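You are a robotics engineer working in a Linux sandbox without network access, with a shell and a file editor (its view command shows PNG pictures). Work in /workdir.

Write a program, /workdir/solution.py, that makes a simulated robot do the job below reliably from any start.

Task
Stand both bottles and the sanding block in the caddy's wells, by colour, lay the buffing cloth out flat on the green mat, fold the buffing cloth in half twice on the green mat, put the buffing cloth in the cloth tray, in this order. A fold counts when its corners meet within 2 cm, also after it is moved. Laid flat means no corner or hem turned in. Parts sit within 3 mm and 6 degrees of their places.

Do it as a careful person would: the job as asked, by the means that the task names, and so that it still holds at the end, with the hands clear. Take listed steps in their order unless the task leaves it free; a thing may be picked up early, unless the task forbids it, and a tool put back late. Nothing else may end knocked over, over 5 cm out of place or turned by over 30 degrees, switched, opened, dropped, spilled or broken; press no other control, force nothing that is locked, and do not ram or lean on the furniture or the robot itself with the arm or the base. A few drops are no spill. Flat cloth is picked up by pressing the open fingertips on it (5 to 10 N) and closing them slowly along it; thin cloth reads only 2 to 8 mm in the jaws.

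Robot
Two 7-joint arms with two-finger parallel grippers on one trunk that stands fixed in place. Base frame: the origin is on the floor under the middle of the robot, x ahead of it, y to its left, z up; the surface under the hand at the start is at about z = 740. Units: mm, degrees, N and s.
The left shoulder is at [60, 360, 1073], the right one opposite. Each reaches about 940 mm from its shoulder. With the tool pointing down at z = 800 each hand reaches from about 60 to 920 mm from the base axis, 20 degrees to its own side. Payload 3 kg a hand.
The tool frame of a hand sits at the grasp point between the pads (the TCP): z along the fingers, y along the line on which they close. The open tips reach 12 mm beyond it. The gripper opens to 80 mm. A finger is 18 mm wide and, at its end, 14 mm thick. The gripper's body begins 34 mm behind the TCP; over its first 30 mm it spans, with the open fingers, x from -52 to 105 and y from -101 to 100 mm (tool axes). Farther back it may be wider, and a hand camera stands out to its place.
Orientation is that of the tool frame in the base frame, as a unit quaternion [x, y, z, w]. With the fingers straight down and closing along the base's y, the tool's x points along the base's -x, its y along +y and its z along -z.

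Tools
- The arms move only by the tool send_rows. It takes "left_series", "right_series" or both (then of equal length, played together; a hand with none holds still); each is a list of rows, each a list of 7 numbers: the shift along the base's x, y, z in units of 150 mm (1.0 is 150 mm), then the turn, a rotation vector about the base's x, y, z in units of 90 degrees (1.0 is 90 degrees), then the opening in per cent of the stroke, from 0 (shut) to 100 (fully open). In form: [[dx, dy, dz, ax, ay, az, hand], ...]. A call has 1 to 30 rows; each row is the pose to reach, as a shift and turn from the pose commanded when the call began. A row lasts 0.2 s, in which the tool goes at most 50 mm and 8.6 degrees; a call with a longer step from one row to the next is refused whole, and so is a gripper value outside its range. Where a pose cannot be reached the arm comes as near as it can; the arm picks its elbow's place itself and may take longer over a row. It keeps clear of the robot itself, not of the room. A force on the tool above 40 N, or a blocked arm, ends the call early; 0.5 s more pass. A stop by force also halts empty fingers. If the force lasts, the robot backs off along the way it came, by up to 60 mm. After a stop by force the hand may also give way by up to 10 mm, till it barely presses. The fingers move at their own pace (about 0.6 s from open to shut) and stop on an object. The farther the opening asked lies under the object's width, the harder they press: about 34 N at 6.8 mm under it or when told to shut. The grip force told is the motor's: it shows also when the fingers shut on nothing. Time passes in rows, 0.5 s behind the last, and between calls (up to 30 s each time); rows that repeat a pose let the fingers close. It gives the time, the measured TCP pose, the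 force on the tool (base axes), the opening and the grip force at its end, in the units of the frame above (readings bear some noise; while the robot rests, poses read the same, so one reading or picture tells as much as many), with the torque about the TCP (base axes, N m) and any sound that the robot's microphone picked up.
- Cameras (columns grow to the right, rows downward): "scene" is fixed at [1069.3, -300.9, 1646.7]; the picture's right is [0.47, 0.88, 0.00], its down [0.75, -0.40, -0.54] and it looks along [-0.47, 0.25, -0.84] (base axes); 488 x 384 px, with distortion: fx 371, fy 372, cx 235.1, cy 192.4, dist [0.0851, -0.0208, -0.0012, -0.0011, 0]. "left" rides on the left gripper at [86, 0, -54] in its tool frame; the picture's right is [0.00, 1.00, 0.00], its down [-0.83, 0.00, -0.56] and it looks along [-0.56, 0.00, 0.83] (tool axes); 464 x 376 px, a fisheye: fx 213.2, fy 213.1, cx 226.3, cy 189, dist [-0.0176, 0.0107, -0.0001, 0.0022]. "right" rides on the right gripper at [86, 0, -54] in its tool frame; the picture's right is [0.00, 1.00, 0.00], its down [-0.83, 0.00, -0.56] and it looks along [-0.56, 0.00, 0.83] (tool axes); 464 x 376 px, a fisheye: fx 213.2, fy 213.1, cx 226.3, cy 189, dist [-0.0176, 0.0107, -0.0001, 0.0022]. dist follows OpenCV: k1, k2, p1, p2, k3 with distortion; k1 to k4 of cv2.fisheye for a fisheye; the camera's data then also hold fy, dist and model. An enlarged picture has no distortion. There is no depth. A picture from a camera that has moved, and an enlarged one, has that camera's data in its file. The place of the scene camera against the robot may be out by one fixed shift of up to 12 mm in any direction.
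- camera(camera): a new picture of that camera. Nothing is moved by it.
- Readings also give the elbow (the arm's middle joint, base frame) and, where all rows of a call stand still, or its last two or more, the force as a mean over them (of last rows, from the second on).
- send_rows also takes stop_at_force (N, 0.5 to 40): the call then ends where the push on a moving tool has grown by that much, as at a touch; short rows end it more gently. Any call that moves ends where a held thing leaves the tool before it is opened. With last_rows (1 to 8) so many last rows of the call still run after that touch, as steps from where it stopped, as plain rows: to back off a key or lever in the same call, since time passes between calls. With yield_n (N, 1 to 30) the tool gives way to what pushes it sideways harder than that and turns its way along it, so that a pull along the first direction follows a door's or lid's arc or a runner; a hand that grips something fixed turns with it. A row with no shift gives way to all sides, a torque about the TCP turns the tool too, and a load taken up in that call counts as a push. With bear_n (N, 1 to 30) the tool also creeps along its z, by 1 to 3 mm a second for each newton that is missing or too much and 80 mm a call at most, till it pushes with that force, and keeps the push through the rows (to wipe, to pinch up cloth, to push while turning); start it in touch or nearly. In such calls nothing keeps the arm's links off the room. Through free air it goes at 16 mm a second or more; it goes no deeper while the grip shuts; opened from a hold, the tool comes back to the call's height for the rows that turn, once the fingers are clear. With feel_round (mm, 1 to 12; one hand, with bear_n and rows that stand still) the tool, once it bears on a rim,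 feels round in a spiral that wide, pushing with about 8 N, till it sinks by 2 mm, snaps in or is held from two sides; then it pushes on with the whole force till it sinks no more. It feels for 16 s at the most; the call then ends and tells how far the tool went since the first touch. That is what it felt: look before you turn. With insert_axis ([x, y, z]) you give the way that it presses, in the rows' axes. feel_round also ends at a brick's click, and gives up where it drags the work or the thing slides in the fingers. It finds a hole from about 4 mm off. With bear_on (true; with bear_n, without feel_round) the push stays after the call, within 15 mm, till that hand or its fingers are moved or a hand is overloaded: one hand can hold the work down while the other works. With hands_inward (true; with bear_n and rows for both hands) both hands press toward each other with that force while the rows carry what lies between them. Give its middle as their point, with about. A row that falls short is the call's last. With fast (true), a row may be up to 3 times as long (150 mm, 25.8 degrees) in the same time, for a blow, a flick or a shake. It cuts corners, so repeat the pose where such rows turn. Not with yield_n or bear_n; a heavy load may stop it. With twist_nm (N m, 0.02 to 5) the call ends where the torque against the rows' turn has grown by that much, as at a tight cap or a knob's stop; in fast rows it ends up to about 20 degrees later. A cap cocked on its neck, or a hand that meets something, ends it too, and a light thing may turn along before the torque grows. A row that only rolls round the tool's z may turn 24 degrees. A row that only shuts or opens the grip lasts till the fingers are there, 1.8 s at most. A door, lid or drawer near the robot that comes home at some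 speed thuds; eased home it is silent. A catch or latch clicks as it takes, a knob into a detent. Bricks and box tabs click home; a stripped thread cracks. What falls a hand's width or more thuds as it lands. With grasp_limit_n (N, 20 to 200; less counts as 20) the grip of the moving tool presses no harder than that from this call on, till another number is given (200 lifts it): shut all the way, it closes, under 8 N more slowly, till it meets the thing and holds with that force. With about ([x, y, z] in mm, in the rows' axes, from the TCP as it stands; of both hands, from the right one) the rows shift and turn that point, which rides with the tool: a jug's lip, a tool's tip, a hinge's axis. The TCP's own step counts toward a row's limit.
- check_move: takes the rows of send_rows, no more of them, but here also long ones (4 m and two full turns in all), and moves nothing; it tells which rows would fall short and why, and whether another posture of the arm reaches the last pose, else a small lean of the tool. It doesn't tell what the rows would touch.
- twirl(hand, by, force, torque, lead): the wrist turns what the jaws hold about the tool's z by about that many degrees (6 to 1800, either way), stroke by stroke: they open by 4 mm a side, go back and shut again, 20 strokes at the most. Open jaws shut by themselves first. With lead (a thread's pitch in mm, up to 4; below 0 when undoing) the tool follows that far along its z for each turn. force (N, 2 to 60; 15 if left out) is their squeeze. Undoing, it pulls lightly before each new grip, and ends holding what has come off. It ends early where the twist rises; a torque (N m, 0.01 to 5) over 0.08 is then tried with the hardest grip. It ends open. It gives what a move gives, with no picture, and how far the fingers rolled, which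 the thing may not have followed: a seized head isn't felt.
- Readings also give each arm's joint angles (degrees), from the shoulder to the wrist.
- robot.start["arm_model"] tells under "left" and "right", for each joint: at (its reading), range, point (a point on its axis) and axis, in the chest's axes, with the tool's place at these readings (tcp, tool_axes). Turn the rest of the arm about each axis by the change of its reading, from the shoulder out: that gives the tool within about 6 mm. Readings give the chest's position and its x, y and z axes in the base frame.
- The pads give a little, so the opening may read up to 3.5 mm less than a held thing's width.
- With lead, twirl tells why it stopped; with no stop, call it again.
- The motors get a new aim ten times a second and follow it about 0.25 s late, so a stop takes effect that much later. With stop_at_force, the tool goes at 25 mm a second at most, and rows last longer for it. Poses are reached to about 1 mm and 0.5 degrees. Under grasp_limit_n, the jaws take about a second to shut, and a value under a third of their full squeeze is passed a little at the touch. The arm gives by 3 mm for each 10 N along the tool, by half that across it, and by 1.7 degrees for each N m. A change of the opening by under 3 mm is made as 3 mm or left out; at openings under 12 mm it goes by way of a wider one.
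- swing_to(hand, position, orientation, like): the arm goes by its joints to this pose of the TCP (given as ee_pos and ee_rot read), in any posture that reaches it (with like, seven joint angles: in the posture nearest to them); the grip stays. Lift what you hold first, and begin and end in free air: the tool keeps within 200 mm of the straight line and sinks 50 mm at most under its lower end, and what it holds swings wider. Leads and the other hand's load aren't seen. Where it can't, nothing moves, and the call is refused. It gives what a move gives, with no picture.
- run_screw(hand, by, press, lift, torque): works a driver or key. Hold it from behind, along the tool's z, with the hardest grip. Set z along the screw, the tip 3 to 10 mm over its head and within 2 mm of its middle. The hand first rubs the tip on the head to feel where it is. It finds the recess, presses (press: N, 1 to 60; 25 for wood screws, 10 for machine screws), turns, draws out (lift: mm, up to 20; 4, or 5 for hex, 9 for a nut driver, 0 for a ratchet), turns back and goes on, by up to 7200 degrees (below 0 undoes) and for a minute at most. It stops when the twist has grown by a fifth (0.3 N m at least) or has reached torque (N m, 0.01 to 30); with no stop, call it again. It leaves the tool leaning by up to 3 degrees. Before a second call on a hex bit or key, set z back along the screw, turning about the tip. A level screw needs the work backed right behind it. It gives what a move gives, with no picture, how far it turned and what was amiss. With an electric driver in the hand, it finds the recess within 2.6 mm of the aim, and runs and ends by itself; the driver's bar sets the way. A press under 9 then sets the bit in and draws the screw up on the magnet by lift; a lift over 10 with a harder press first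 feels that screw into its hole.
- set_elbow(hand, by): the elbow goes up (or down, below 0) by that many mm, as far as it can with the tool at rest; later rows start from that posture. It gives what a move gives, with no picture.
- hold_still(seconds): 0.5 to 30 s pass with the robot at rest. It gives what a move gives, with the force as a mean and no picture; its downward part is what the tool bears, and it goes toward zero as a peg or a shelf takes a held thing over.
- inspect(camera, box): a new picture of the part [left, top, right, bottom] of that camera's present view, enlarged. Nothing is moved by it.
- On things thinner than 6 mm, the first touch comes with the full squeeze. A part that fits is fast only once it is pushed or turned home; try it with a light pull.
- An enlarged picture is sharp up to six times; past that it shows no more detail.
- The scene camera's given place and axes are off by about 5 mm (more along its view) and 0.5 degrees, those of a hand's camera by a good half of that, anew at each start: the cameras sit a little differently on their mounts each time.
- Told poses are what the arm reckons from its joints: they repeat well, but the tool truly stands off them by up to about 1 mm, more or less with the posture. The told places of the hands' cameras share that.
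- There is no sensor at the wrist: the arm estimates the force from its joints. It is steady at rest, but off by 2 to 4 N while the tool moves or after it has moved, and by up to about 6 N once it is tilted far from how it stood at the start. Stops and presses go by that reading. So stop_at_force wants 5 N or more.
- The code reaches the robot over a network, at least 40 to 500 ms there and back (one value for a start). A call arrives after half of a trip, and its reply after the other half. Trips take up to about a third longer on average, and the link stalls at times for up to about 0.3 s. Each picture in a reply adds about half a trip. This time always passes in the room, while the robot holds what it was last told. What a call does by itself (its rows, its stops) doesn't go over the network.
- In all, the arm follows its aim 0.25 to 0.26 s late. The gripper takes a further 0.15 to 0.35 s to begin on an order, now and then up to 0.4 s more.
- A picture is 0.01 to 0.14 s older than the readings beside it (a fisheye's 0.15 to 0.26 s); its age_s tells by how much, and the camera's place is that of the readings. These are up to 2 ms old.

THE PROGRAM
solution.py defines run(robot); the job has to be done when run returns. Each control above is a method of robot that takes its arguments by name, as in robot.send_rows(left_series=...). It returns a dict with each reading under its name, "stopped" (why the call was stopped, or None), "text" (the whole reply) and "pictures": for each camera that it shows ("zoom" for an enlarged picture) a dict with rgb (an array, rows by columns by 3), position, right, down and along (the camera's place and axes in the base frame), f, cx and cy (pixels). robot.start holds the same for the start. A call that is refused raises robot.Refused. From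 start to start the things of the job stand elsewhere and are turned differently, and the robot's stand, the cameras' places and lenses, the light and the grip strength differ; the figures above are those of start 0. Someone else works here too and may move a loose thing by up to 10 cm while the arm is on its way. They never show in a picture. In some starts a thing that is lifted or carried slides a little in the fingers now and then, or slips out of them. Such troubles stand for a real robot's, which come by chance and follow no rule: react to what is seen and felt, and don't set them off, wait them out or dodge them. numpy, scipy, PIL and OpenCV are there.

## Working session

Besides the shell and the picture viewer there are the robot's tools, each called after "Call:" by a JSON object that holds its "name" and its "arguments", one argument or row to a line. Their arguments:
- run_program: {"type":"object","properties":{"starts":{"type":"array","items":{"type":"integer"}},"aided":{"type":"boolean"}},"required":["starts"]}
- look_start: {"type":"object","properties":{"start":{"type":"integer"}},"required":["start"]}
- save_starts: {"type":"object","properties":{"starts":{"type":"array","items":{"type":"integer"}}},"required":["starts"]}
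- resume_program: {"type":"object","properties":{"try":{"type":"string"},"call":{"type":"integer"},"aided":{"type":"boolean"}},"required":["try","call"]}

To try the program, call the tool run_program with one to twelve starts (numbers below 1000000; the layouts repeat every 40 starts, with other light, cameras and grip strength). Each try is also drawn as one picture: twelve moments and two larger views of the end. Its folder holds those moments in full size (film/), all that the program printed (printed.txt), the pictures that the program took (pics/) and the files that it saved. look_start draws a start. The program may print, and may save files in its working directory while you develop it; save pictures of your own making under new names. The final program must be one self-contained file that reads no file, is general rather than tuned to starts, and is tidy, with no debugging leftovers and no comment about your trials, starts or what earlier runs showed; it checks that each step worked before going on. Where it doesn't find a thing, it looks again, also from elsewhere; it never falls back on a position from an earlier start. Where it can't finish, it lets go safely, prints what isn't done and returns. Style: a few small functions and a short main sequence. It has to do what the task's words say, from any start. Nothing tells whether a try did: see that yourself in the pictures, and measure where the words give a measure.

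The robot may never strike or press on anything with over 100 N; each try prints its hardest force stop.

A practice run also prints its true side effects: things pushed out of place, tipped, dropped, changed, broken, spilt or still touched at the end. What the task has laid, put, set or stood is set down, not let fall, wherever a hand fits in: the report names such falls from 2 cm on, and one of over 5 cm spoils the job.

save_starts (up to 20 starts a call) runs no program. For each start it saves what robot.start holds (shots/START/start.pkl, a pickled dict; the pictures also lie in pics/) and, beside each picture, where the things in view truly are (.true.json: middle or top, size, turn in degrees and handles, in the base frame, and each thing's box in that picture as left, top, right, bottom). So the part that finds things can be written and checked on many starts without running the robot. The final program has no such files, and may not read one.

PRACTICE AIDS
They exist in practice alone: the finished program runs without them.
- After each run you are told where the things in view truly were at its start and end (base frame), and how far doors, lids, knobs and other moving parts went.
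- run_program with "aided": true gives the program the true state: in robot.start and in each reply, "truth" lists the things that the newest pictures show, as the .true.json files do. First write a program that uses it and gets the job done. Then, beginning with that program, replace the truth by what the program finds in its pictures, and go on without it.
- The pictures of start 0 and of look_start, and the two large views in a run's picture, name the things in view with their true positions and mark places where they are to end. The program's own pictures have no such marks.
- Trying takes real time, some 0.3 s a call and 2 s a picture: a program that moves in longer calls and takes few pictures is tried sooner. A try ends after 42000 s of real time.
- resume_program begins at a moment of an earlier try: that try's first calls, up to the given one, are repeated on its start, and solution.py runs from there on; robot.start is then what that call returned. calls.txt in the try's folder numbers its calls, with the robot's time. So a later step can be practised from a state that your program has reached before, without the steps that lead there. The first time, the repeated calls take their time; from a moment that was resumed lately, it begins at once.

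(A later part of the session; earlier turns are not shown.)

```bash
cd /workdir; cat src/d1_clothsee.py src/d2_stack.py
```

```text
# ---------------------------------------------------------------- seeing the cloth

def cloth_mask(plan, mat):
    """The largest orange patch of a map; on the mat, all that is not green belongs to it."""
    hue, sat, val = hsv(cv2.GaussianBlur(plan.rgb, (0, 0), 0.7))
    hue = np.where((val > 0.97) & (hue > 30), np.maximum(hue - 14, 30), hue)      # clipped red looks yellower
    orange = np.where((hue > 8) & (hue < 40) & (val > 0.08) & plan.seen, sat - 0.015 * (hue - 30), 0)
    labels, count = ndimage.label(ndimage.binary_closing(ndimage.binary_opening(orange > 0.62, iterations=2), iterations=5))
    if not count:
        return labels > 0
    core = labels == 1 + np.argmax(np.bincount(labels.ravel())[1:])
    inset = mat.inset(plan.points[:, :2]).reshape(hue.shape)
    green = ndimage.binary_opening((hue > 90) & (hue < 190) & (sat > 0.25) & (inset > -12))
    on_mat = np.zeros(hue.shape, np.uint8)
    if green.any():
        cv2.fillConvexPoly(on_mat, cv2.convexHull(cv2.findNonZero(green.astype(np.uint8))), 1)
    on_mat = ndimage.binary_erosion(on_mat, iterations=2) | (inset > 10)
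    pale = on_mat & ((hue < 70) | (hue > 340)) & (val > 0.12) & (sat > 0.12) & plan.seen
    return ndimage.binary_fill_holes(ndimage.binary_dilation(core, iterations=40, mask=pale | (orange > 0.56)))


def outline_of(plan, mask):
    """The mask's border, anticlockwise, a point every millimetre."""
    found = cv2.findContours(mask.astype(np.uint8), cv2.RETR_EXTERNAL, cv2.CHAIN_APPROX_NONE)[0]
    points = ndimage.gaussian_filter1d(plan.place(max(found, key=len)), 1.5, axis=0, mode='wrap')
    if cv2.contourArea(points.astype(np.float32), True) < 0:
        points = points[::-1]
    points = np.vstack([points, points[:1]])
    run = np.r_[0, np.cumsum(np.linalg.norm(np.diff(points, axis=0), axis=1))]
    return np.stack([np.interp(np.arange(0, run[-1]), run, c) for c in points.T], 1)


def fit_line(points):
    middle = points.mean(0)
    direction = np.linalg.svd(points - middle, full_matrices=False)[2][0]
    return middle, direction * np.sign(direction @ (points[-1] - points[0]))


def straight_run(points, slack=3.5):
    """How many of the points, from the first on, lie along one line."""
    count = 25
    while count + 5 < len(points):
        middle, direction = fit_line(points[6:count + 5])
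        if np.abs((points[6:count + 5] - middle) @ left_of(direction)).max() > slack + count / 100:
            break
        count += 5
    return count


class Corner:
    """A convex point of the outline, with the two edges that leave it."""

    def __init__(self, view, index, sharpness):
        ring = np.roll(view.outline, -index, axis=0)
        self.tip, self.sharpness = ring[0], sharpness
        self.sides = (ring, np.roll(ring[::-1], 1, axis=0))
        self.lengths = [straight_run(side[:340]) for side in self.sides]
        self.ways = [fit_line(side[6:min(n, 70)])[1] for side, n in zip(self.sides, self.lengths)]
        self.angle = (heading(self.ways[1]) - heading(self.ways[0])) % 360
        self.inward = unit(self.ways[0] + self.ways[1])
        self.lights = [np.roll(view.light, -index)[::sign] for sign in (1, -1)]
        self.light = [light[8:max(n - 15, 25)].mean() for light, n in zip(self.lights, self.lengths)]
        self.doubt = min(60, 2 * max(0, abs(self.angle - 90) - 6, sharpness - 105) + 600 * max(0, 0.92 - min(self.light)))


class ClothView:
    """The cloth as seen from above."""

    def __init__(self, plan, mat):
        self.plan, self.mask = plan, cloth_mask(plan, mat)
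        self.area = self.mask.sum() * plan.grain ** 2
        if self.area < 3000:
            raise Failed('the cloth is not in view')
        self.centre = np.array([plan.x[self.mask].mean(), plan.y[self.mask].mean()])
        self.outline = outline_of(plan, self.mask)
        self.whole = ndimage.binary_erosion(plan.seen, iterations=8)[self.mask].all()
        ahead, behind = (np.roll(self.outline, n, axis=0) - self.outline for n in (-14, 14))
        chord = ahead - behind
        self.normal = chord[:, ::-1] * [1, -1] / np.linalg.norm(chord, axis=1, keepdims=True)
        value = cv2.GaussianBlur(plan.rgb[..., 1].astype(np.float32), (0, 0), 1.5)
        near, far = (plan.sample(value, self.outline + d * self.normal) for d in (6, 22))
        self.light = np.clip(near / np.maximum(far, 1), 0, 1.02)
        angle = np.degrees(np.arctan2(behind[:, 1], behind[:, 0]) - np.arctan2(ahead[:, 1], ahead[:, 0])) % 360
        sharp = (angle == ndimage.minimum_filter1d(angle, 25, mode='wrap')) & (angle < 145)
        self.corners = [Corner(self, i, angle[i]) for i in np.flatnonzero(sharp)]


class Quad:
    """Four straight sides fitted to an outline; the corners run anticlockwise from the near right one."""

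    def __init__(self, outline):
        box = Rect(*np.array(cv2.minAreaRect(outline.astype(np.float32)), object)[[0, 2, 1]])
        corners = np.array([box.at(*(box.size / 2 * s)) for s in ((-1, -1), (1, -1), (1, 1), (-1, 1))])
        normals, offsets = [], []
        for a, b in zip(corners, np.roll(corners, -1, axis=0)):
            along, across = (outline - (a + b) / 2) @ unit(b - a), (outline - a) @ left_of(unit(b - a))
            near = outline[(np.abs(along) < 0.36 * norm(b - a)) & (across < 35)]
            point, direction = fit_line(near if len(near) > 0.4 * norm(b - a) else np.array([a, b]))
            normals.append(left_of(direction))
            offsets.append(left_of(direction) @ point)
        self.corners = np.array([np.linalg.lstsq([normals[i - 1], normals[i]], [offsets[i - 1], offsets[i]])[0]
                                 for i in range(4)])
        self.outline, self.centre = outline, self.corners.mean(0)
        self.middles = (self.corners + np.roll(self.corners, -1, axis=0)) / 2
        self.spans = sorted(np.linalg.norm(self.middles[:2] - self.middles[2:], axis=1))
        self.blunt = max(np.linalg.norm(outline - c, axis=1).min() for c in self.corners)
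        self.ragged = max(abs(cv2.pointPolygonTest(self.corners.astype(np.float32), p, True)) for p in outline[::3])
        log('  quad', self.corners.round().astype(int).tolist(), np.round(self.spans), round(self.blunt, 1), round(self.ragged, 1))

    def inward(self, xy):
        """The way into the cloth from the corner that is nearest to a point."""
        corners = np.roll(self.corners, -np.linalg.norm(self.corners - xy, axis=1).argmin(), axis=0)
        return unit(unit(corners[1] - corners[0]) + unit(corners[3] - corners[0]))

    def matches(self, short, long, slack):
        return max(*np.abs(np.subtract(self.spans, (short, long))), self.blunt, self.ragged) < slack


def look_down(rig, hand, xy, half, turn=0, height=1.9):
    """An enlarged picture of the bench round a point, taken from above."""
    out = outward(hand, xy)
    for lean in range(-12, 40, 4):
        q = view_pose([*xy, MAT], max(height * half, 320), heading(out) - SIDE[hand] * turn, (lean + turn / 5) * out)
        if stretch(hand, q) < ARM_SPAN:
            break
    make_way(rig, hand)
    rig.move({hand: [changed(rig.aim[hand], z=max(rig.aim[hand][2], 950)), q]}, hold=1)
    rig.settle(hand)
    return picture(rig, hand, put(box_body(2 * half, 2 * half, 0, 0), [*xy, MAT, q[3]]))


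def measure_mat(rig, hand, mat):
    """Views the mat from three sides, which also tells how the camera sits on the hand."""
    cams = [look_down(rig, hand, mat.centre, 260, *view) for view in ((150, 1.7), (75, 1.3), (0, 1.9))]
    views = [(cam, colour_mask(cam['rgb'], 'green'), box_body(*MAT_SIZE, 0, MAT - BENCH)) for cam in cams]
    place, share, mount = fit(views, [*mat.centre, BENCH, mat.angle], (16, 8, 4, 2), with_mount=True)
    log('mat', hand, place.round(1).tolist(), round(share, 2), mount.round(2).tolist())
    if share < 0.5:
        return mat
    rig.mount[hand] += mount
    return Rect(place, place[3], MAT_SIZE)


def see_cloth(rig, mat, xy, half=235):
    return ClothView(Plan(look_down(rig, nearer_hand(xy), xy, half), xy, half + 40, MAT + 2), mat)


def find_cloth(rig, mat, tray):
    """A view of the whole cloth; it is looked for on the mat first, then round it."""
    for xy in (mat.at(-30, 0), tray.centre, mat.at(-230, 0), 2 * mat.centre - tray.centre, mat.at(150, 0)):
        try:
            view = see_cloth(rig, mat, xy)
            return view if view.whole else see_cloth(rig, mat, view.centre, 270)
        except Failed:
            continue
    raise Failed('the cloth was not found')


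# ---------------------------------------------------------------- seeing the layers at a corner

def hem_map(cam, corner, inward, floor):
    """A map of a corner with its tip toward the last row: the places, and how much each looks like a hem,
    which is a step from lit cloth down into shade."""
    across, along = np.meshgrid(np.arange(-55, 55, 0.5), np.arange(85, -30, -0.5))
    places = corner + across[..., None] * left_of(inward) + along[..., None] * inward
    uv = project(cam, np.c_[places.reshape(-1, 2), np.full(along.size, floor)]).astype(np.float32).reshape(places.shape)
    red, green, blue = cv2.split(cv2.remap(cam['rgb'].astype(np.float32), uv, None, cv2.INTER_LINEAR, borderMode=cv2.BORDER_REPLICATE))
    light = np.log(0.6 * red + 0.4 * green + 12)
    light -= cv2.GaussianBlur(light, (0, 0), 4) / 2
    down, aside = (ndimage.gaussian_filter(light, 0.8, order) for order in ((1, 0), (0, 1)))
    cloth = ndimage.maximum_filter1d((red > 1.22 * green) & (red > 1.5 * blue), 7, axis=0)
    return places, np.clip(np.hypot(1.4 * down, aside) / 0.04 - 0.3, 0, 1) * (cloth & (down < 0.3 * np.abs(aside)))


def follow_hems(gain):
    """For each cell, the score of the best path that slopes down to it from the first column, and its last step."""
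    steps = np.arange(-2, 7)[:, None]
    cost = np.where(steps < 1, 0.28, 0.02) * (steps - 1) ** 2
    scores, taken = [np.zeros(len(gain))], []
    for column in gain.T:
        options = np.pad(scores[-1], 6)[np.arange(len(gain)) + 6 - steps] - 0.03 * cost
        scores.append(0.03 * column + 0.97 * options.max(0))
        taken.append(steps[options.argmax(0), 0])
    return np.array(scores[1:]).T, np.array(taken).T


def trace_corner(gain):
    """The two hems that best meet in a corner: their score, the corner's cell, and their row in each column."""
    left, right = follow_hems(gain), [m[:, ::-1] for m in follow_hems(gain[:, ::-1])]
    score = np.sqrt(left[0].clip(0) * right[0].clip(0))
    cell = np.unravel_index(score.argmax(), score.shape)
    rows = np.full(gain.shape[1], cell[0])
    for (_, taken), onward, end in ((left, -1, 0), (right, 1, len(rows) - 1)):
        for k in range(cell[1], end, onward):
            rows[k + onward] = np.clip(rows[k] - taken[rows[k], k], 0, len(gain) - 1)
    tip = ndimage.gaussian_filter1d(rows * 1.0, 2).argmax()
    return score[cell], (rows[tip], tip), rows


def peel(cam, corner, inward, floor):
    """The scores and the seeming places of the corners of the three highest layers in a picture."""
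    places, hems = hem_map(cam, corner, inward, floor)
    rows, covered = np.arange(len(hems))[:, None], 0
    for _ in range(3):
        passed = ndimage.shift(np.cumsum(np.clip(2 * hems - 0.6, 0, 1), axis=0), (5, 0), order=0)
        score, cell, path = trace_corner(np.maximum(hems * (0.6 + 0.4 * np.exp(-passed / 1.5)), covered))
        yield score, np.array([*places[cell], floor])
        hems = hems * np.maximum.accumulate((rows > path + 12) | ((rows >= path) & (hems < 0.3)), axis=0)
        covered = 0.45 * (np.abs(rows - path) <= 2)


def look_at_corner(rig, corner, inward, slant):
    """An enlarged picture of a corner of the folded cloth from outside it, at a slant that shows its layers."""
    hand, xy = nearer_hand(corner), corner + 30 * inward
    q = view_pose([*xy, MAT], 320, yaw_for(hand, xy, heading(inward)), slant=slant)
    make_way(rig, hand)
    rig.move({hand: [changed(rig.aim[hand], z=max(rig.aim[hand][2], 930)), changed(q, z=max(q[2], 930)), q]}, hold=1)
    return picture(rig, hand, put(box_body(120, 120, 0, 20), [*xy, MAT, heading(inward) + 45]))


class Stack:
    """The corners of the two highest layers at a corner of the folded cloth, and the outermost tip below them.
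    Two pictures tell how high each one is."""

    def __init__(self, rig, corner, inward, floor):
        cams = [look_at_corner(rig, corner, inward, slant) for slant in (30, 48)]
        found = []
        for layer in zip(*(peel(cam, corner, inward, floor) for cam in cams)):
            scores, tips = map(np.array, zip(*layer))
            rays = np.array([(cam['position'] - tip) / (cam['position'][2] - floor) for cam, tip in zip(cams, tips)])
            parallax = rays[1] - rays[0]
            height = np.clip(((tips[0] - tips[1]) @ parallax + 0.3) / (parallax @ parallax + 0.05), 1, 30)
            tips += height * rays
            found.append((scores[1] - 0.04 * max(0, norm(tips[0] - tips[1]) - 3), tips.mean(0)))
        (self.sure, self.top), self.below = found[0], [tip for score, tip in found[1:] if score > 0.72]
        dbg_stack(rig, cams, corner, inward, floor, found)
```

```bash
cd /workdir; cat src/e_hold.py
```

```text
# ---------------------------------------------------------------- holding the cloth

FINGER = 13.0           # thickness of a fingertip
SHY = 5.0               # a scoop's outer fingertip lands this far off the edge


def holds(rig, hands):
    return all(rig.opening(h) > 0.8 for h in hands)


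def tipped(q, lean):
    """The pose with the whole hand turned about a level axis."""
    turned_to = Rot.from_rotvec([lean[1], -lean[0], 0], degrees=True) * tool_rot(q)
    axis = turned_to.apply([0, 0, 1])
    q = changed(q, lean=unit(axis[:2]) * np.degrees(np.arccos(np.clip(-axis[2], -1, 1))))
    return changed(q, yaw=q[3] - (tool_rot(q).inv() * turned_to).as_rotvec(degrees=True)[2])


def resting(q, floor):
    """The pose at the height at which the lowest edge of the fingertips is on a floor."""
    return changed(q, z=floor + np.abs(tool_rot(q).as_matrix()[2]) @ [9, q[6] / 2 + FINGER, TIP])


def pair_poses(middle, z, angle, width, lean=(0, 0), gap=0.0):
    """Both hands on a line that runs at this angle from the right one to the left one, cameras outward.
    Hands that are close lean apart."""
    apart = np.clip((220 - width) / 5, 0, 22)
    return {h: tipped(pose(middle + SIDE[h] * width / 2 * way(angle), z, angle - 90 - 90 * SIDE[h],
                           -SIDE[h] * apart * way(angle), gap), lean) for h in HANDS}


def strain(poses, obstacles, exact=False):
    """The awkwardness of one hand's pose or of both, with what it costs to have one hand behind the other."""
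    taken = {h: q if exact else leaned_out(h, q) for h, q in poses.items()}
    cost = sum(awkwardness(h, q, obstacles) + 0.3 * norm(q[4:6] - poses[h][4:6]) + q[2] - poses[h][2]
               for h, q in taken.items())
    if len(poses) > 1:
        left, right = poses['left'], poses['right']
        limit = 98 - 0.085 * (left[0] + right[0] - 1200) - 0.03 * (left[2] - MAT)
        cost += 0.16 * max(0, abs(wrap(heading(left - right) - 90)) + 28 - limit) ** 2
    return cost


def carry(rig, stations, **how):
    """Takes the holding hands through stations of poses. Tells whether they got there with the cloth."""
    stopped = rig.move({h: [s[h] for s in stations] for h in stations[0]}, **{'step': 30, **how})
    return not stopped and holds(rig, stations[0])


def swing(middle, angle, goal, goal_angle, z, width):
    return [pair_poses(middle + (goal - middle) * t, z, angle + (goal_angle - angle) * t, width)
            for t in np.linspace(0, 1, 2 + int(abs(goal_angle - angle) / 8))]


def touch_down(rig, spots, depth):
    """Sets the open fingertips gently on the mat, or on cloth that is at most this deep."""
    for h in spots:
        make_way(rig, h)
    if (rig.move({h: [changed(rig.aim[h], z=max(rig.aim[h][2], 950)), changed(q, z=950)] for h, q in spots.items()})
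            or rig.move({h: [resting(q, MAT + 70), resting(q, MAT + depth + 14), resting(q, MAT + depth + 4)]
                         for h, q in spots.items()}, step=30, exact=True)):
        return False
    for h, q in spots.items():
        rig.move({h: [resting(q, MAT - 1.5)]}, step=1.4, exact=True, stop_at_force=12)
    for h, q in spots.items():
        rig.grip([h], [q[6]] * 2, bear_n=7)
    log('  pressed', [(round(float(rig.pos(h)[2] - resting(q, MAT)[2]), 1), rig.read[h + '_ft_force'][2], round(float(rig.rot(h).inv().apply(rig.read[h + '_moment'])[0]), 2)) for h, q in spots.items()])
    return True


def shut(rig, hands):
    """Closes the fingers slowly, and eases their press on the mat as they meet. Tells whether they hold the cloth."""
    for _ in range(3):
        gap = min(rig.opening(h) for h in hands)
        if gap < 22 or not rig.grip(hands, np.linspace(gap - 6, 12, int(gap / 7))):
            break
    rig.read = rig.robot.send_rows(**{h + '_series': [[0, 0, up / 150, 0, 0, 0, 0] for up in (1, 2, 2, 2.5, 3, 3)]
                                      for h in hands}, grasp_limit_n=30)
    if rig.read['stopped']:
        rig.grip(hands, [0])
    for h in hands:
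        rig.aim[h] = rig.measured(h, 0)
    log('  shut', [rig.opening(h) for h in hands], 'call', rig.robot.calls)
    return holds(rig, hands)


def pinch(rig, spots, depth):
    """Presses the open fingertips on the cloth and closes them along it, which raises a ridge in its top layer."""
    return touch_down(rig, spots, depth) and shut(rig, spots)


def scooping(q, inward, depth, gap):
    """From the pose in which the fingers end shut: the one at this opening that has the inner fingertip
    on cloth of this depth and the outer one on the mat."""
    slope = depth / (FINGER + max(gap, 20))
    q = tipped(changed(q, xy=q[:2] - gap / 2 * inward, gap=gap), np.degrees(slope) * inward)
    return changed(q, z=MAT + depth - slope * gap / 2 + np.abs(tool_rot(q).as_matrix()[2]) @ [9, 0, TIP])


def level(rig, hand, inward, press):
    """Tilts a hand till both fingertips bear alike. Returns how much higher the inner one is."""
    gap = rig.aim[hand][6]
    for _ in range(5):
        rig.grip([hand], [gap] * 3, bear_n=press)
        force = np.array(rig.read[hand + '_ft_force'])
        moment = 1000 * np.array(rig.read[hand + '_moment']) + np.cross([0, 0, TIP], force)
        bias = moment[:2] @ left_of(inward) / max(force[2], 3) / (gap + FINGER) * 2
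        log('  level', hand, round(bias, 2))
        if abs(bias) < 0.42:
            break
        turn = 0.7 * np.clip(bias, -1, 1) * left_of(inward) / 90
        rig.read = rig.robot.send_rows(**{hand + '_series': [[0, 0, 0, *turn.tolist(), 0, gap / 0.8]]})
    axis = rig.rot(hand).apply([0, 1, 0])
    return axis[2] * np.sign(axis[:2] @ inward) * (gap + FINGER)


def pinch_level(rig, spots):
    """A pinch in which both fingertips gather alike, so that the ridge rises half way between them."""
    if not touch_down(rig, spots, 3):
        return False
    for hand, q in spots.items():
        level(rig, hand, way(q[3] + 90), 8)
    rig.grip(spots, np.arange(q[6] - 3, 20, -3))
    return shut(rig, spots)


def slide(rig, paths, ease=0.0):
    """Takes hands that press on the cloth through poses, counted from where they are. The fingers lag, so they are a row ahead."""
    rig.read = rig.robot.send_rows(**{
        h + '_series': [row(path[0][:3], tool_rot(path[0]), changed(a, z=a[2] + ease, gap=b[6]))
                        for a, b in zip(path, path[1:] + path[-1:])] for h, path in paths.items()})
    for h, path in paths.items():
        rig.aim[h] = rig.measured(h, path[-1][6])


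def scoop(rig, spots, inward, depth, gap):
    """Takes all layers at an edge: the inner fingertip pins them while the outer one gathers them along the mat."""
    if not touch_down(rig, {h: scooping(q, inward, depth, gap) for h, q in spots.items()}, 3):
        return False
    depths = {h: level(rig, h, inward, 14) for h in spots}
    log('  depth', np.round(list(depths.values()), 1), gap)
    slide(rig, {h: [scooping(q, inward, depths[h], g) for g in np.linspace(gap, 12, int(gap / 4))] for h, q in spots.items()}, 1.5)
    return shut(rig, spots)


def scoop_old(rig, spots, inward, depth, gap):
    paths = {h: [scooping(q, inward, depth, g) for g in np.linspace(gap, 12, int(gap / 5))] for h, q in spots.items()}
    if not touch_down(rig, {h: path[0] for h, path in paths.items()}, 3):
        return False
    log('  depth old', gap)
    rig.read = rig.robot.send_rows(**{h + '_series': [row(path[0][:3], tool_rot(path[0]), q) for q in path[1:]]
                                      for h, path in paths.items()})
    return shut(rig, spots)


def smooth(rig, edge, inward, depth):
    """Unrolls an edge that is curled up: the inner fingertip pins the cloth while the outer one sweeps out over it."""
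    def sweep(hand, turn, tilt):
        q = pose(pin, 0, yaw_for(hand, pin, heading(inward) + turn), tilt * left_of(inward))
        path = [resting(tipped(changed(q, xy=pin - gap / 2 * inward, gap=gap), -2.3 * inward), MAT) for gap in np.linspace(12, 78, 10)]
        cost = max(awkwardness(hand, p, rig.obstacles) for p in path[::3]) + abs(tilt) + 5 * (hand != nearer_hand(pin))
        return cost, hand, path

    pin = edge + 70 * inward
    cost, hand, path = min(itertools.starmap(sweep, itertools.product(HANDS, (90, -90), (0, 15, -15, 30, -30))), key=first)
    log('  smooth', hand, edge.round(), round(cost))
    if cost < 140:
        if touch_down(rig, {hand: path[0]}, depth + 3):
            slide(rig, {hand: path})
        rig.rise(hand, MAT + 70)


def nudge(rig, xy, inward, shift, floor):
    """Slides the cloth at a point near a corner along under the shut fingertips."""
    shift = shift * min(1, 35 / norm(shift))
    options = [(awkwardness(h, q, rig.obstacles) + tilt + turn % 180 / 9 + 9 * (h != nearer_hand(xy)), h, q)
               for h in HANDS for turn in range(0, 360, 90) for tilt in (0, 15, 30)
               for q in [resting(pose(xy, 0, yaw_for(h, xy, heading(inward) + turn), tilt * outward(h, xy), 0), floor)]]
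    _, hand, q = min(options, key=lambda o: o[0] + 0.02 * abs(o[2][3] - rig.aim[o[1]][3]))
    make_way(rig, hand)
    if not (rig.move({hand: [changed(rig.aim[hand], z=max(rig.aim[hand][2], 900)), changed(q, z=900)]})
            or rig.move({hand: [changed(q, z=q[2] + 30), changed(q, z=q[2] + 9)]}, step=30, hold=1, exact=True)):
        f0 = rig.read[hand + '_ft_force'][2]  # DBG
        rig.move({hand: [changed(q, z=q[2] + 1)]}, step=0.9, exact=True, stop_at_force=5)
        log('  nudge', shift.round(), round(rig.pos(hand)[2] - q[2], 1), f0, rig.read[hand + '_ft_force'][2])
        slide(rig, {hand: [changed(q, xy=xy + t * shift) for t in np.linspace(0, 1, 4 + int(norm(shift) / 4))]}, -1)
    rig.rise(hand, floor + 80)
    rig.aim[hand][6] = 80


def let_go(rig, hands, gap=30):
    """Opens the fingers and draws them back."""
    gap = max(gap, *(rig.aim[h][6] for h in hands))
    rig.grip(hands, [gap, gap])
    ways = {}
    for h in hands:
        q = rig.measured(h, gap)
        q[:3] -= 40 * finger_way(q)
        ways[h] = [q, changed(q, z=q[2] + 60)]
    rig.move(ways, step=25)


def put_down(rig, mat):
    """Lowers whatever still hangs in a hand onto the mat and lets go."""
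    for hand in sorted(HANDS, key=lambda h: (holds(rig, [h]), h == nearer_hand(mat.centre))):
        if rig.aim[hand][6] < 1:
            q = rig.measured(hand, 0)
            if holds(rig, [hand]) and q[2] > MAT + 60 and rig.aim[OTHER[hand]][6] > 1:
                park(rig, [OTHER[hand]])
                q = changed(q, xy=mat.at(*np.clip(mat.local(q[:2]), -80, 40)), lean=(0, 0))
                rig.move({hand: [q, changed(q, z=MAT + 60)]}, step=30)
            let_go(rig, [hand])
```

```bash
cd /workdir; cat src/f_spread.py
```

```text
# ---------------------------------------------------------------- spreading the cloth

TIP_GAP = 56.0          # opening for a pinch at a point of the outline
HEM_GAP, HEM_DEPTH = 38.0, 1.3      # scoop at a hem
END = 16                # from a corner to the middle of a scoop, along the hem
SPARE = 42              # the same for a whole hem: a grip would leave the corners curled
WIDTH = CLOTH - 2 * SPARE


class Hem:
    """A straight stretch of the outline that begins at a corner, with the two points at which it would be lifted.
    The side runs anticlockwise if sense is 1."""

    def __init__(self, side, sense, length, whole, cost):
        self.holds = a, b = side[[SPARE, length - SPARE] if whole else [END, length - (END if length > 110 else 8)]]
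        self.tip, self.whole, self.cost, self.spots = side[0], whole, cost, None
        self.middle, self.width, self.inward = (a + b) / 2, norm(b - a), sense * left_of(unit(b - a))
        self.angle = 90 + wrap(heading(b - a) - 90, 180)
        self.facing = np.sign(-self.inward @ left_of(way(self.angle)))


def likely_hems(view, quad):
    """The sides of a cloth that is nearly open; else the straight edges that cast little shadow, unlike folds."""
    if quad.matches(CLOTH - 6, CLOTH - 6, 32):
        for i in range(4):
            a, b = quad.corners[i - 1], quad.corners[i]
            length = int(norm(b - a))
            side = view.outline[np.linalg.norm(np.linspace(a, b, length)[:, None] - view.outline, axis=2).argmin(1)]
            yield Hem(side, 1, length, True, 60 + 2 * (CLOTH - length + norm(side[0] - a) + norm(side[-1] - b)))
    for corner, k in itertools.product(view.corners, (0, 1)):
        side = corner.sides[k]
        far = min(view.corners, key=lambda c: norm(c.tip - side[:int(CLOTH)][-1]))
        span = norm(far.tip - corner.tip)
        bulge = np.abs((side[:int(span) + 1] - corner.tip) @ left_of(unit(far.tip - corner.tip))).max()
        whole = CLOTH - 24 < span < CLOTH + 12 and bulge < 16
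        length = int(span) if whole else min(corner.lengths[k], int(CLOTH))
        light = corner.lights[k][8:max(length - 15, 25)].mean()
        if length >= 100 and light > 0.885 and (corner.doubt < 60 or length > 200):
            cost = 0.6 * (CLOTH - length) + 1500 * max(0, 0.95 - light) + corner.doubt + (far.doubt if whole else 80)
            yield Hem(side, 1 - 2 * k, length, whole, cost)


def step_cost(mat, points):
    """What it costs to have fingertips slide where they could catch the mat's edge."""
    return np.interp(mat.inset(points), (-60, -42, 12, 28), (0, 40, 40, 0)).sum()


def hem_grasp(mat, obstacles, middle, inward, width):
    """The cost and the poses, if there are any, of a scoop with both hands at a hem; they tilt along it where that helps."""
    angle, best = 90 + wrap(heading(inward), 180), (200, None)
    for tilt in (0, 7, -7, 16, -16, 26, -26):
        if best[0] > 25 + abs(tilt):
            spots = pair_poses(middle + (HEM_GAP - SHY) * inward, MAT + 15, angle, width, tilt * way(angle))
            cost = max(strain({h: scooping(q, inward, HEM_DEPTH, gap) for h, q in spots.items()}, obstacles, True)
                       for gap in (HEM_GAP, 0))
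            best = (cost + abs(tilt), spots) if cost < min(130, best[0] - abs(tilt)) else best
    return best[0] + step_cost(mat, [middle + s * width / 2 * way(angle) for s in (1, -1)]), best[1]


def hem_options(mat, view, obstacles):
    for hem in likely_hems(view, Quad(view.outline)):
        cost, hem.spots = hem_grasp(mat, obstacles, hem.middle, hem.inward, hem.width)
        if hem.spots:
            yield cost + hem.cost, hem


def trail_stations(centre, lead, angle, drag, width):
    """Lays a cloth that hangs by its hem, from the lower edge on. Dragging that edge unrolls what is tucked under it."""
    return [pair_poses(centre + run * lead, MAT + z, angle, width) for run, z in
            ((-150 - drag, 320), (-150 - drag, 285), (-125 - drag, 255), (112, 22))]


def overhang(mat, centre, angle, size):
    """How far a rectangle of cloth would stick out over the mat's edge; below zero it lies within."""
    return -mat.inset(put(box_body(*size, 0, 0), [*centre, 0, angle])[:, :2]).min()


def easiest_lay(lays, width, obstacles):
    return min(((cost + sum(strain(s, obstacles) for s in trail_stations(*lay, width)[::3]), lay) for cost, lay in lays), key=first)


def next_hem_cost(mat, obstacles, centre, out):
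    """How hard it would be to take the hem on one side of a cloth that lies open round a point."""
    aside = np.abs(mat.local(put(box_body(CLOTH, CLOTH, 0, 0), [*centre, 0, heading(out)])[:, :2])[:, 1]).max()
    return (1.5 * hem_grasp(mat, obstacles, centre + (HALF + 10) * out, -out, WIDTH)[0] + max(0, aside - 200)
            + 0.1 * norm(centre - mat.centre))


def square_lays(mat, hem):
    """Ways to lay the cloth out on the mat by a whole hem, the same side up."""
    for angle, u, v, drag in itertools.product(mat.angle + np.arange(30, 151, 15), (0, -15, -30), (-35, 0, 35), (10, 35, 70)):
        if 40 < angle < 140:
            cost = np.interp(overhang(mat, mat.at(u, v), angle, (CLOTH, CLOTH)), (-40, -10, 10, 100), (0, 25, 130, 300))
            yield cost + 0.5 * (70 - drag), (mat.at(u, v), hem.facing * left_of(way(angle)), angle, drag)


def turning_lays(mat, obstacles):
    """Ways to lay the cloth by a whole hem so that the opposite hem can be taken next."""
    for angle, u, v in itertools.product(mat.angle + np.array([75, 90, 105]), (0, -15, -110, -140), (-50, -25, 0, 25, 50)):
        yield next_hem_cost(mat, obstacles, mat.at(u, v), way(angle + 90)), (mat.at(u, v), way(angle - 90), angle, 70)


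def slanting_lays(mat, obstacles, hem):
    """Ways to lay the cloth by part of a hem so that the held corner's other hem, which hangs straight, can be taken next."""
    for angle, u, v in itertools.product((38, 52, 128, 142), (0, -50, -100, -140), (-40, 0, 40)):
        out = way(angle) * np.sign((hem.holds[0] - hem.middle) @ way(hem.angle))
        cost = next_hem_cost(mat, obstacles, mat.at(u, v), out)
        for side in (1, -1):
            yield cost + 40 * (side != hem.facing), (mat.at(u, v) + (HALF - norm(hem.tip - hem.middle)) * out, side * left_of(way(angle)), angle, 25)


def trail_by_hem(rig, hem, centre, lead, angle, drag):
    """Scoops up a hem at two points, lifts the cloth clear and lays it down again."""
    lift = [pair_poses(hem.middle + 60 * hem.inward, MAT + 150, hem.angle, hem.width),
            *swing(hem.middle + 90 * hem.inward, hem.angle, centre - (150 + drag) * lead, angle, MAT + 320, hem.width)]
    return (scoop_old(rig, hem.spots, hem.inward, HEM_DEPTH, HEM_GAP) and carry(rig, lift, step=35, hold=5)
            and carry(rig, trail_stations(centre, lead, angle, drag, hem.width)[1:]))


def lane_cost(mat, obstacles, centre, angle):
    """How hard it would be to take the hems that may show once the cloth is drawn out along a line."""
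    cost = 2 * max(0, np.abs(mat.local([centre + s * 200 * way(angle) for s in (1, -1)])[:, 1]).max() - 185)
    cost += 4 * max(0, 125 - np.linalg.norm(obstacles - [*(centre + 180 * way(angle)), MAT + 90], axis=1).min())
    for side, (run, slant, length, chance) in itertools.product((1, -1), ((-190, 45, 130, 0.4), (190, 165, CLOTH, 0.2))):
        along = way(angle + side * slant)
        middle = centre + run * way(angle) + length / 2 * along
        cost += chance * hem_grasp(mat, obstacles, middle, side * np.sign(run) * left_of(along), min(length - 2 * END, WIDTH))[0]
    return cost + 0.1 * norm(centre - mat.centre)


def tip_options(mat, view, obstacles, lane, variant):
    """Ways to lift the cloth by one point of its outline and to draw it along a lane, so that its farthest corner
    trails behind. The variants differ in how it is pinched and how it is turned as it hangs."""
    lead = way(lane[1])
    start = lane[0] - 210 * lead
    for c, hand, flip in itertools.product(view.corners, HANDS, (0, 180)):
        turn = flip + 90 * (variant % 2)
        xy = c.tip + (np.clip(20 / np.tan(np.radians(c.sharpness / 2)), 20, 35) if variant % 2 else 22) * c.inward
        yaw = yaw_for(hand, xy, heading(c.inward) + turn)
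        cost, spot = min(((awkwardness(hand, q, obstacles) + norm(q[4:6]), q) for q in
                          (resting(pose(xy, 0, yaw, tilt * way(yaw), TIP_GAP), MAT) for tilt in (0, 20, -20))), key=first)
        top = pose(start, MAT + 440, yaw_for(hand, lane[0], heading(-lead) + turn + 55 * (variant // 2 % 3)), gap=0)
        path = [changed(spot, xy=xy + 60 * c.inward, z=MAT + 260, gap=0), top, changed(top, z=top[2] - 45),
                changed(top, xy=start + 50 * lead, z=top[2] - 85), changed(top, xy=start + 390 * lead, z=MAT + 35)]
        cost += sum(strain({hand: q}, obstacles) + max(0, -SIDE[hand] * q[1] - 100) for q in path[1::3]) + step_cost(mat, [xy])
        yield cost - norm(c.tip - view.centre) + max(0, c.sharpness - 90) - 300 * np.mean(c.light), (hand, spot, path)


def trail_by_tip(rig, hand, spot, path):
    stations = [{hand: q} for q in path]
    return pinch(rig, {hand: spot}, 10) and carry(rig, stations[:2], step=45, hold=5) and carry(rig, stations[2:])


def lies_flat(mat, view):
    return Quad(view.outline).matches(CLOTH, CLOTH, 14) and np.mean(mat.inset(view.plan.points[view.mask.ravel(), :2]) > 0) > 0.965


def smooth_out(rig, mat, tray, view, held):
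    """Smooths a cloth that is nearly flat where it was held, then at blunt corners. Returns a new view of it."""
    for stage in ('holds', 'corners'):
        quad, flaws = Quad(view.outline), []
        if not quad.matches(CLOTH - 6, CLOTH - 6, 32):
            break
        if stage == 'holds' and len(held) == 2:
            middle = min(quad.middles, key=lambda m: norm(m - np.mean(held, 0)))
            inward = unit(quad.centre - middle)
            flaws = [(middle + end * (HALF - 34) * left_of(inward), inward) for end in (1, -1)]
        if stage == 'corners':
            flaws = [(c, unit(quad.centre - c)) for c in quad.corners if np.linalg.norm(view.outline - c, axis=1).min() > 8]
        for edge, inward in flaws:
            smooth(rig, edge, inward, HEM_DEPTH)
        if flaws:
            view = find_cloth(rig, mat, tray)
            dbg(rig, 'top' + stage[0], view)
    return view


def spread_cloth(rig, mat, tray, corner=None):
    """Lifts and lays the cloth till it lies flat on the mat. A folded cloth is first taken at its open corner.
    Returns its sides."""
    obstacles = rig.obstacles
    lanes = sorted(((mat.at(u, v), mat.angle + turn) for u in (0, -60, -120, -170) for v in (-50, 0, 50)
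                    for turn in range(-90, 91, 30)), key=lambda lane: lane_cost(mat, obstacles, *lane))
    missed, held, by_tip, by_hem, by_whole = [], [], 0, 0 if corner is None else 9, 0

    def penalty(xy):
        return 170 * sum(norm(xy[:2] - m[:2]) < 45 for m in missed) + (0 if corner is None or by_tip else 9 * norm(xy[:2] - corner))

    for attempt in range(45):
        view = find_cloth(rig, mat, tray)
        dbg(rig, 'top', view)
        view = smooth_out(rig, mat, tray, view, held)
        if lies_flat(mat, view):
            return Quad(view.outline)
        cost, hem = min(((c + penalty(h.middle), h) for c, h in hem_options(mat, view, obstacles)), key=first, default=(np.inf, None))
        by_hem += 1
        if cost > 330 + 5 * attempt or by_hem > (8 if view.area > 0.8 * CLOTH ** 2 else 3):
            lane = lanes[by_tip % 3]
            hand, spot, path = min(tip_options(mat, view, obstacles, lane, by_tip), key=lambda o: o[0] + penalty(o[1][1]))[1]
            log('  -> tip', '.', mat.local(lane[0]).round(), round(lane[1] - mat.angle))
            done, place, by_tip, by_hem, by_whole = trail_by_tip(rig, hand, spot, path), spot, by_tip + 1, 0, 0
        else:
            by_whole = (by_whole + 1) % 4 if hem.whole else 0
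            lays = turning_lays(mat, obstacles) if by_whole else slanting_lays(mat, obstacles, hem)
            if by_whole % 2:
                lays = itertools.chain(square_lays(mat, hem), ((c + (600 if hem.facing > 0 else 80), lay) for c, lay in lays))
            c2, lay = easiest_lay(lays, hem.width, obstacles)
            log('  ->', ('slant', 'SQUARE', 'turn', 'SQUARE')[by_whole], f'{cost:.0f}w{hem.width:.0f}', hem.middle.round(), round(hem.angle), round(c2), mat.local(lay[0]).round(), round(heading(lay[1])), round(lay[2]), lay[3])
            done, place = trail_by_hem(rig, hem, *lay), hem.middle
        held = [rig.pos(h)[:2] for h in HANDS if rig.aim[h][6] < 1]
        if done:
            let_go(rig, [h for h in HANDS if rig.aim[h][6] < 1])
        missed = (held if by_hem == 0 and by_tip % 4 != 1 else []) if done else missed + [place]
        put_down(rig, mat)
    raise Failed('the cloth does not lie flat')
```

```bash
cd /workdir; cat src/b_see.py
```

```text
# ---------------------------------------------------------------- cameras

def project(cam, points):
    d = np.atleast_2d(np.asarray(points, float)) - cam['position']
    x, y, z = d @ cam['right'], d @ cam['down'], d @ cam['along']
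    k = cam.get('dist')
    if k is not None and cam.get('model') == 'fisheye':
        r = np.hypot(x, y) + 1e-9
        t = np.arctan2(r, z)
        scale = t * np.polyval([k[3], k[2], k[1], k[0], 1], t * t) / r
        a, b = x * scale, y * scale
    else:
        a, b = x / np.maximum(z, 1), y / np.maximum(z, 1)
        if k is not None:
            r2 = np.minimum(a * a + b * b, 2.0)
            scale = np.polyval([k[4], k[1], k[0], 1], r2)
            a, b = (a * scale + 2 * k[2] * a * b + k[3] * (r2 + 2 * a * a),
                    b * scale + k[2] * (r2 + 2 * b * b) + 2 * k[3] * a * b)
    return np.stack([cam['f'] * a + cam['cx'], cam.get('fy', cam['f']) * b + cam['cy']], 1)


def turned(cam, turn, position):
    return dict(cam, position=position, **{a: turn.apply(np.array(cam[a])) for a in ('right', 'down', 'along')})


def remounted(cam, mount):
    """A hand's camera shifted (mm) and turned (degrees) in the tool's axes."""
    shift, turn = cam['tool'].apply(np.reshape(mount, (2, 3)))
    return turned(cam, Rot.from_rotvec(turn, degrees=True), cam['position'] + shift)


def picture(rig, hand, points=None):
    """A picture of a hand's camera; with points, an enlarged one of the part that holds them."""
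    if points is None:
        cam = rig.robot.camera(camera=hand)['pictures'][hand]
    else:
        start = rig.robot.start
        whole = turned(start['pictures'][hand], rig.rot(hand) * Rot.from_quat(start[hand + '_ee_rot']).inv(),
                       rig.pos(hand) + rig.rot(hand).apply(LENS))
        size, uv = np.array(whole['rgb'].shape[1::-1]), project(whole, points)
        low, high = np.clip(uv.min(0), 0, size - 24), np.clip(uv.max(0) + 1, 24, size)
        box = [int(v) for v in (*low, *np.maximum(high, low + 24))]
        cam = rig.robot.inspect(camera=hand, box=box)['pictures']['zoom']
    return remounted(dict(cam, tool=rig.rot(hand)), rig.mount[hand])


def view_pose(target, distance, yaw, lean=(0, 0), slant=18):
    """A pose from which the hand's camera sees the target at this slant against the fingers."""
    q = pose((0, 0), 0, yaw, lean)
    sight = np.array([-np.sin(np.radians(slant)), 0, np.cos(np.radians(slant))])
    q[:3] = np.asarray(target) - tool_rot(q).apply(LENS + distance * sight)
    return q


def hsv(rgb):
    """Hue in degrees, saturation and value from 0 to 1."""
    return cv2.split(cv2.cvtColor(rgb.astype(np.float32) / 255, cv2.COLOR_RGB2HSV))


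class Plan:
    """A picture laid onto a level plane: a square map round a point."""

    def __init__(self, cam, centre, half, z, grain=1.0):
        self.cam, self.grain, self.origin = cam, grain, np.asarray(centre[:2], float) - half
        steps = np.arange(0, 2 * half, grain)
        self.x, self.y = np.meshgrid(self.origin[0] + steps, self.origin[1] + steps)
        self.points = np.stack([self.x.ravel(), self.y.ravel(), np.full(self.x.size, z)], 1)
        uv = project(cam, self.points).astype(np.float32).reshape(*self.x.shape, 2)
        height, width = cam['rgb'].shape[:2]
        self.seen = (uv[..., 0] >= 0) & (uv[..., 0] <= width - 1) & (uv[..., 1] >= 0) & (uv[..., 1] <= height - 1)
        self.rgb = cv2.remap(cam['rgb'], uv, None, cv2.INTER_LINEAR)

    def place(self, pixels):
        return self.origin + np.asarray(pixels, float).reshape(-1, 2) * self.grain

    def sample(self, image, xy):
        return ndimage.map_coordinates(image, ((np.atleast_2d(xy) - self.origin) / self.grain).T[::-1],
                                       order=1, mode='nearest')


# ---------------------------------------------------------------- finding rigid things

def box_body(length, width, low, high):
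    return np.array([[a * length / 2, b * width / 2, z] for a in (-1, 1) for b in (-1, 1) for z in (low, high)])


def round_body(diameter, low, high):
    return np.array([[*way(a) * diameter / 2, z] for a in range(0, 360, 10) for z in (low, high)])


def put(body, place):
    """A body's points at a place: x, y, z and the turn about the vertical."""
    c, s = way(place[3])
    return body @ np.array([[c, s, 0], [-s, c, 0], [0, 0, 1]]) + place[:3]


def colour_mask(rgb, colour):
    hue, sat, val = hsv(cv2.GaussianBlur(rgb, (0, 0), 0.6))
    if colour == 'dark':
        return (val < 0.16) | ((val < 0.68) & (sat < np.maximum(0.2, 0.75 - 1.2 * val)))
    if colour == 'yellow':      # pale in the light, a deep brown in the shade
        return (hue > np.minimum(16 + 28 * val, 33)) & (hue < 70) & (sat > np.clip(1.5 - hue / 50, 0.35, 0.72)) & (val > 0.1)
    middle, spread, least = {'green': (135, 45, 0.25), 'blue': (215, 25, 0.3), 'red': (354, 17, 0.45)}[colour]
    return (np.abs(wrap(hue - middle)) < spread) & (sat > least) & (val > 0.08)


def find_edges(cam, mask, body, place, reach, count=64):
    """Follows a convex body's silhouette and finds the border of its colour within reach (mm) of it.
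    Returns the body's points, and for each the line in the picture that it should fall on, scaled to mm."""
    uv = project(cam, put(body, place))
    hull = cv2.convexHull(uv.astype(np.float32), returnPoints=False)[:, 0]
    hull = np.r_[hull, hull[0]]
    sides = np.diff(uv[hull], axis=0)
    run = np.r_[0, np.cumsum(np.linalg.norm(sides, axis=1))]
    marks = (np.arange(count) + 0.5) * run[-1] / count
    own = np.stack([np.interp(marks, run, c) for c in body[hull].T], 1)
    normal = sides[np.searchsorted(run, marks) - 1][:, ::-1] * [1, -1]
    normal /= np.linalg.norm(normal, axis=1, keepdims=True)
    scale = norm(put(body, place).mean(0) - cam['position']) / cam['f']
    steps = np.arange(-reach / scale - 2, reach / scale + 2, 0.5)
    between = steps[:-1] + 0.25
    start = project(cam, put(own, place))
    lines = (start[:, None] + steps[:, None] * normal[:, None]).astype(np.float32)
    inside = cv2.remap(mask.astype(np.float32), lines, None, cv2.INTER_LINEAR, borderMode=cv2.BORDER_REPLICATE) > 0.5
    border = inside[:, :-1] & ~inside[:, 1:] & (np.abs(between) <= reach / scale)
    nearest = between[np.where(border, np.abs(between), np.inf).argmin(1)]
    shades = cv2.remap(cam['rgb'].astype(np.float32), lines, None, cv2.INTER_LINEAR)
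    weight = ((np.diff(shades, axis=1) ** 2).sum(2) + 1e-6) * (np.abs(between - nearest[:, None]) <= 1.5)
    offset = (normal * start).sum(1) + weight @ between / weight.sum(1)
    found = border.any(1)
    return own[found], scale * normal[found], scale * offset[found]


def fit(views, place, reaches=(12, 6, 3), with_mount=False):
    """Fits bodies that share one place to pictures, if asked together with the camera's mount.
    views: (camera, mask, body). Returns the place, the share of the silhouettes found there, and the mount."""
    views = [(cam, ndimage.binary_fill_holes(mask), body) for cam, mask, body in views]
    trust = np.array([1e-3, 1e-3, 1e-2, 0.5, 0.5, 0.5, 5, 5, 5])[:9 if with_mount else 3]

    def unpack(x):
        cams = [remounted(cam, x[3:]) if with_mount else cam for cam, _, _ in views]
        return np.asarray(place, float) + [x[0], x[1], 0, x[2]], cams

    def misfit(x):
        at, cams = unpack(x)
        return np.concatenate([(project(cam, put(own, at)) * normal).sum(1) - offset
                               for cam, (own, normal, offset) in zip(cams, edges)])

    x = np.zeros(len(trust))
    for reach in reaches:
        at, cams = unpack(x)
        edges = [find_edges(cam, mask, body, at, reach) for cam, (_, mask, body) in zip(cams, views)]
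        x = optimize.least_squares(lambda x: np.r_[trust * x, np.arctan(misfit(x) * 2 / reach) * reach / 2],
                                   x, max_nfev=20).x
    at, cams = unpack(x)
    tolerance = max(1.5, 1.3 * norm(at[:3] - cams[0]['position']) / cams[0]['f'])
    return at, (np.abs(misfit(x)) < tolerance).sum() / (64 * len(views)), x[3:]


def find_sheet(cams, colour, size, z):
    """A rectangular patch of one colour and about this size, from the camera that is nearest to it."""
    found = []
    for cam in cams:
        plan = Plan(cam, (680, 0), 800, z, 2.5)
        mask = ndimage.binary_opening(colour_mask(plan.rgb, colour), iterations=3)
        for contour in cv2.findContours(mask.astype(np.uint8), cv2.RETR_EXTERNAL, cv2.CHAIN_APPROX_SIMPLE)[0]:
            points = plan.place(contour).astype(np.float32)
            centre, sides, angle = cv2.minAreaRect(points)
            if max(abs(s / size - 1) for s in sides) < 0.14 and cv2.contourArea(points) > 0.6 * size ** 2:
                found.append((norm(centre - cam['position'][:2]), Rect(centre, angle, sides)))
    return min(found, key=lambda f: f[0])[1] if found else None


def survey(rig):
    """Finds the mat and the tray from high above."""
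    mat = tray = None
    for x, y in ((520, 330), (610, 240), (450, 390)):
        rig.move({h: [changed(rig.aim[h], z=CLEAR), pose((x, SIDE[h] * y), CLEAR)] for h in HANDS}, hold=1)
        cams = [picture(rig, h) for h in HANDS]
        mat = mat or find_sheet(cams, 'green', 380, MAT)
        tray = tray or find_sheet(cams, 'blue', TRAY_SIZE, TRAY_RIM - 6)
        if mat and tray:
            return mat, tray
    raise Failed('the tray was not found' if mat else 'the mat was not found')
```

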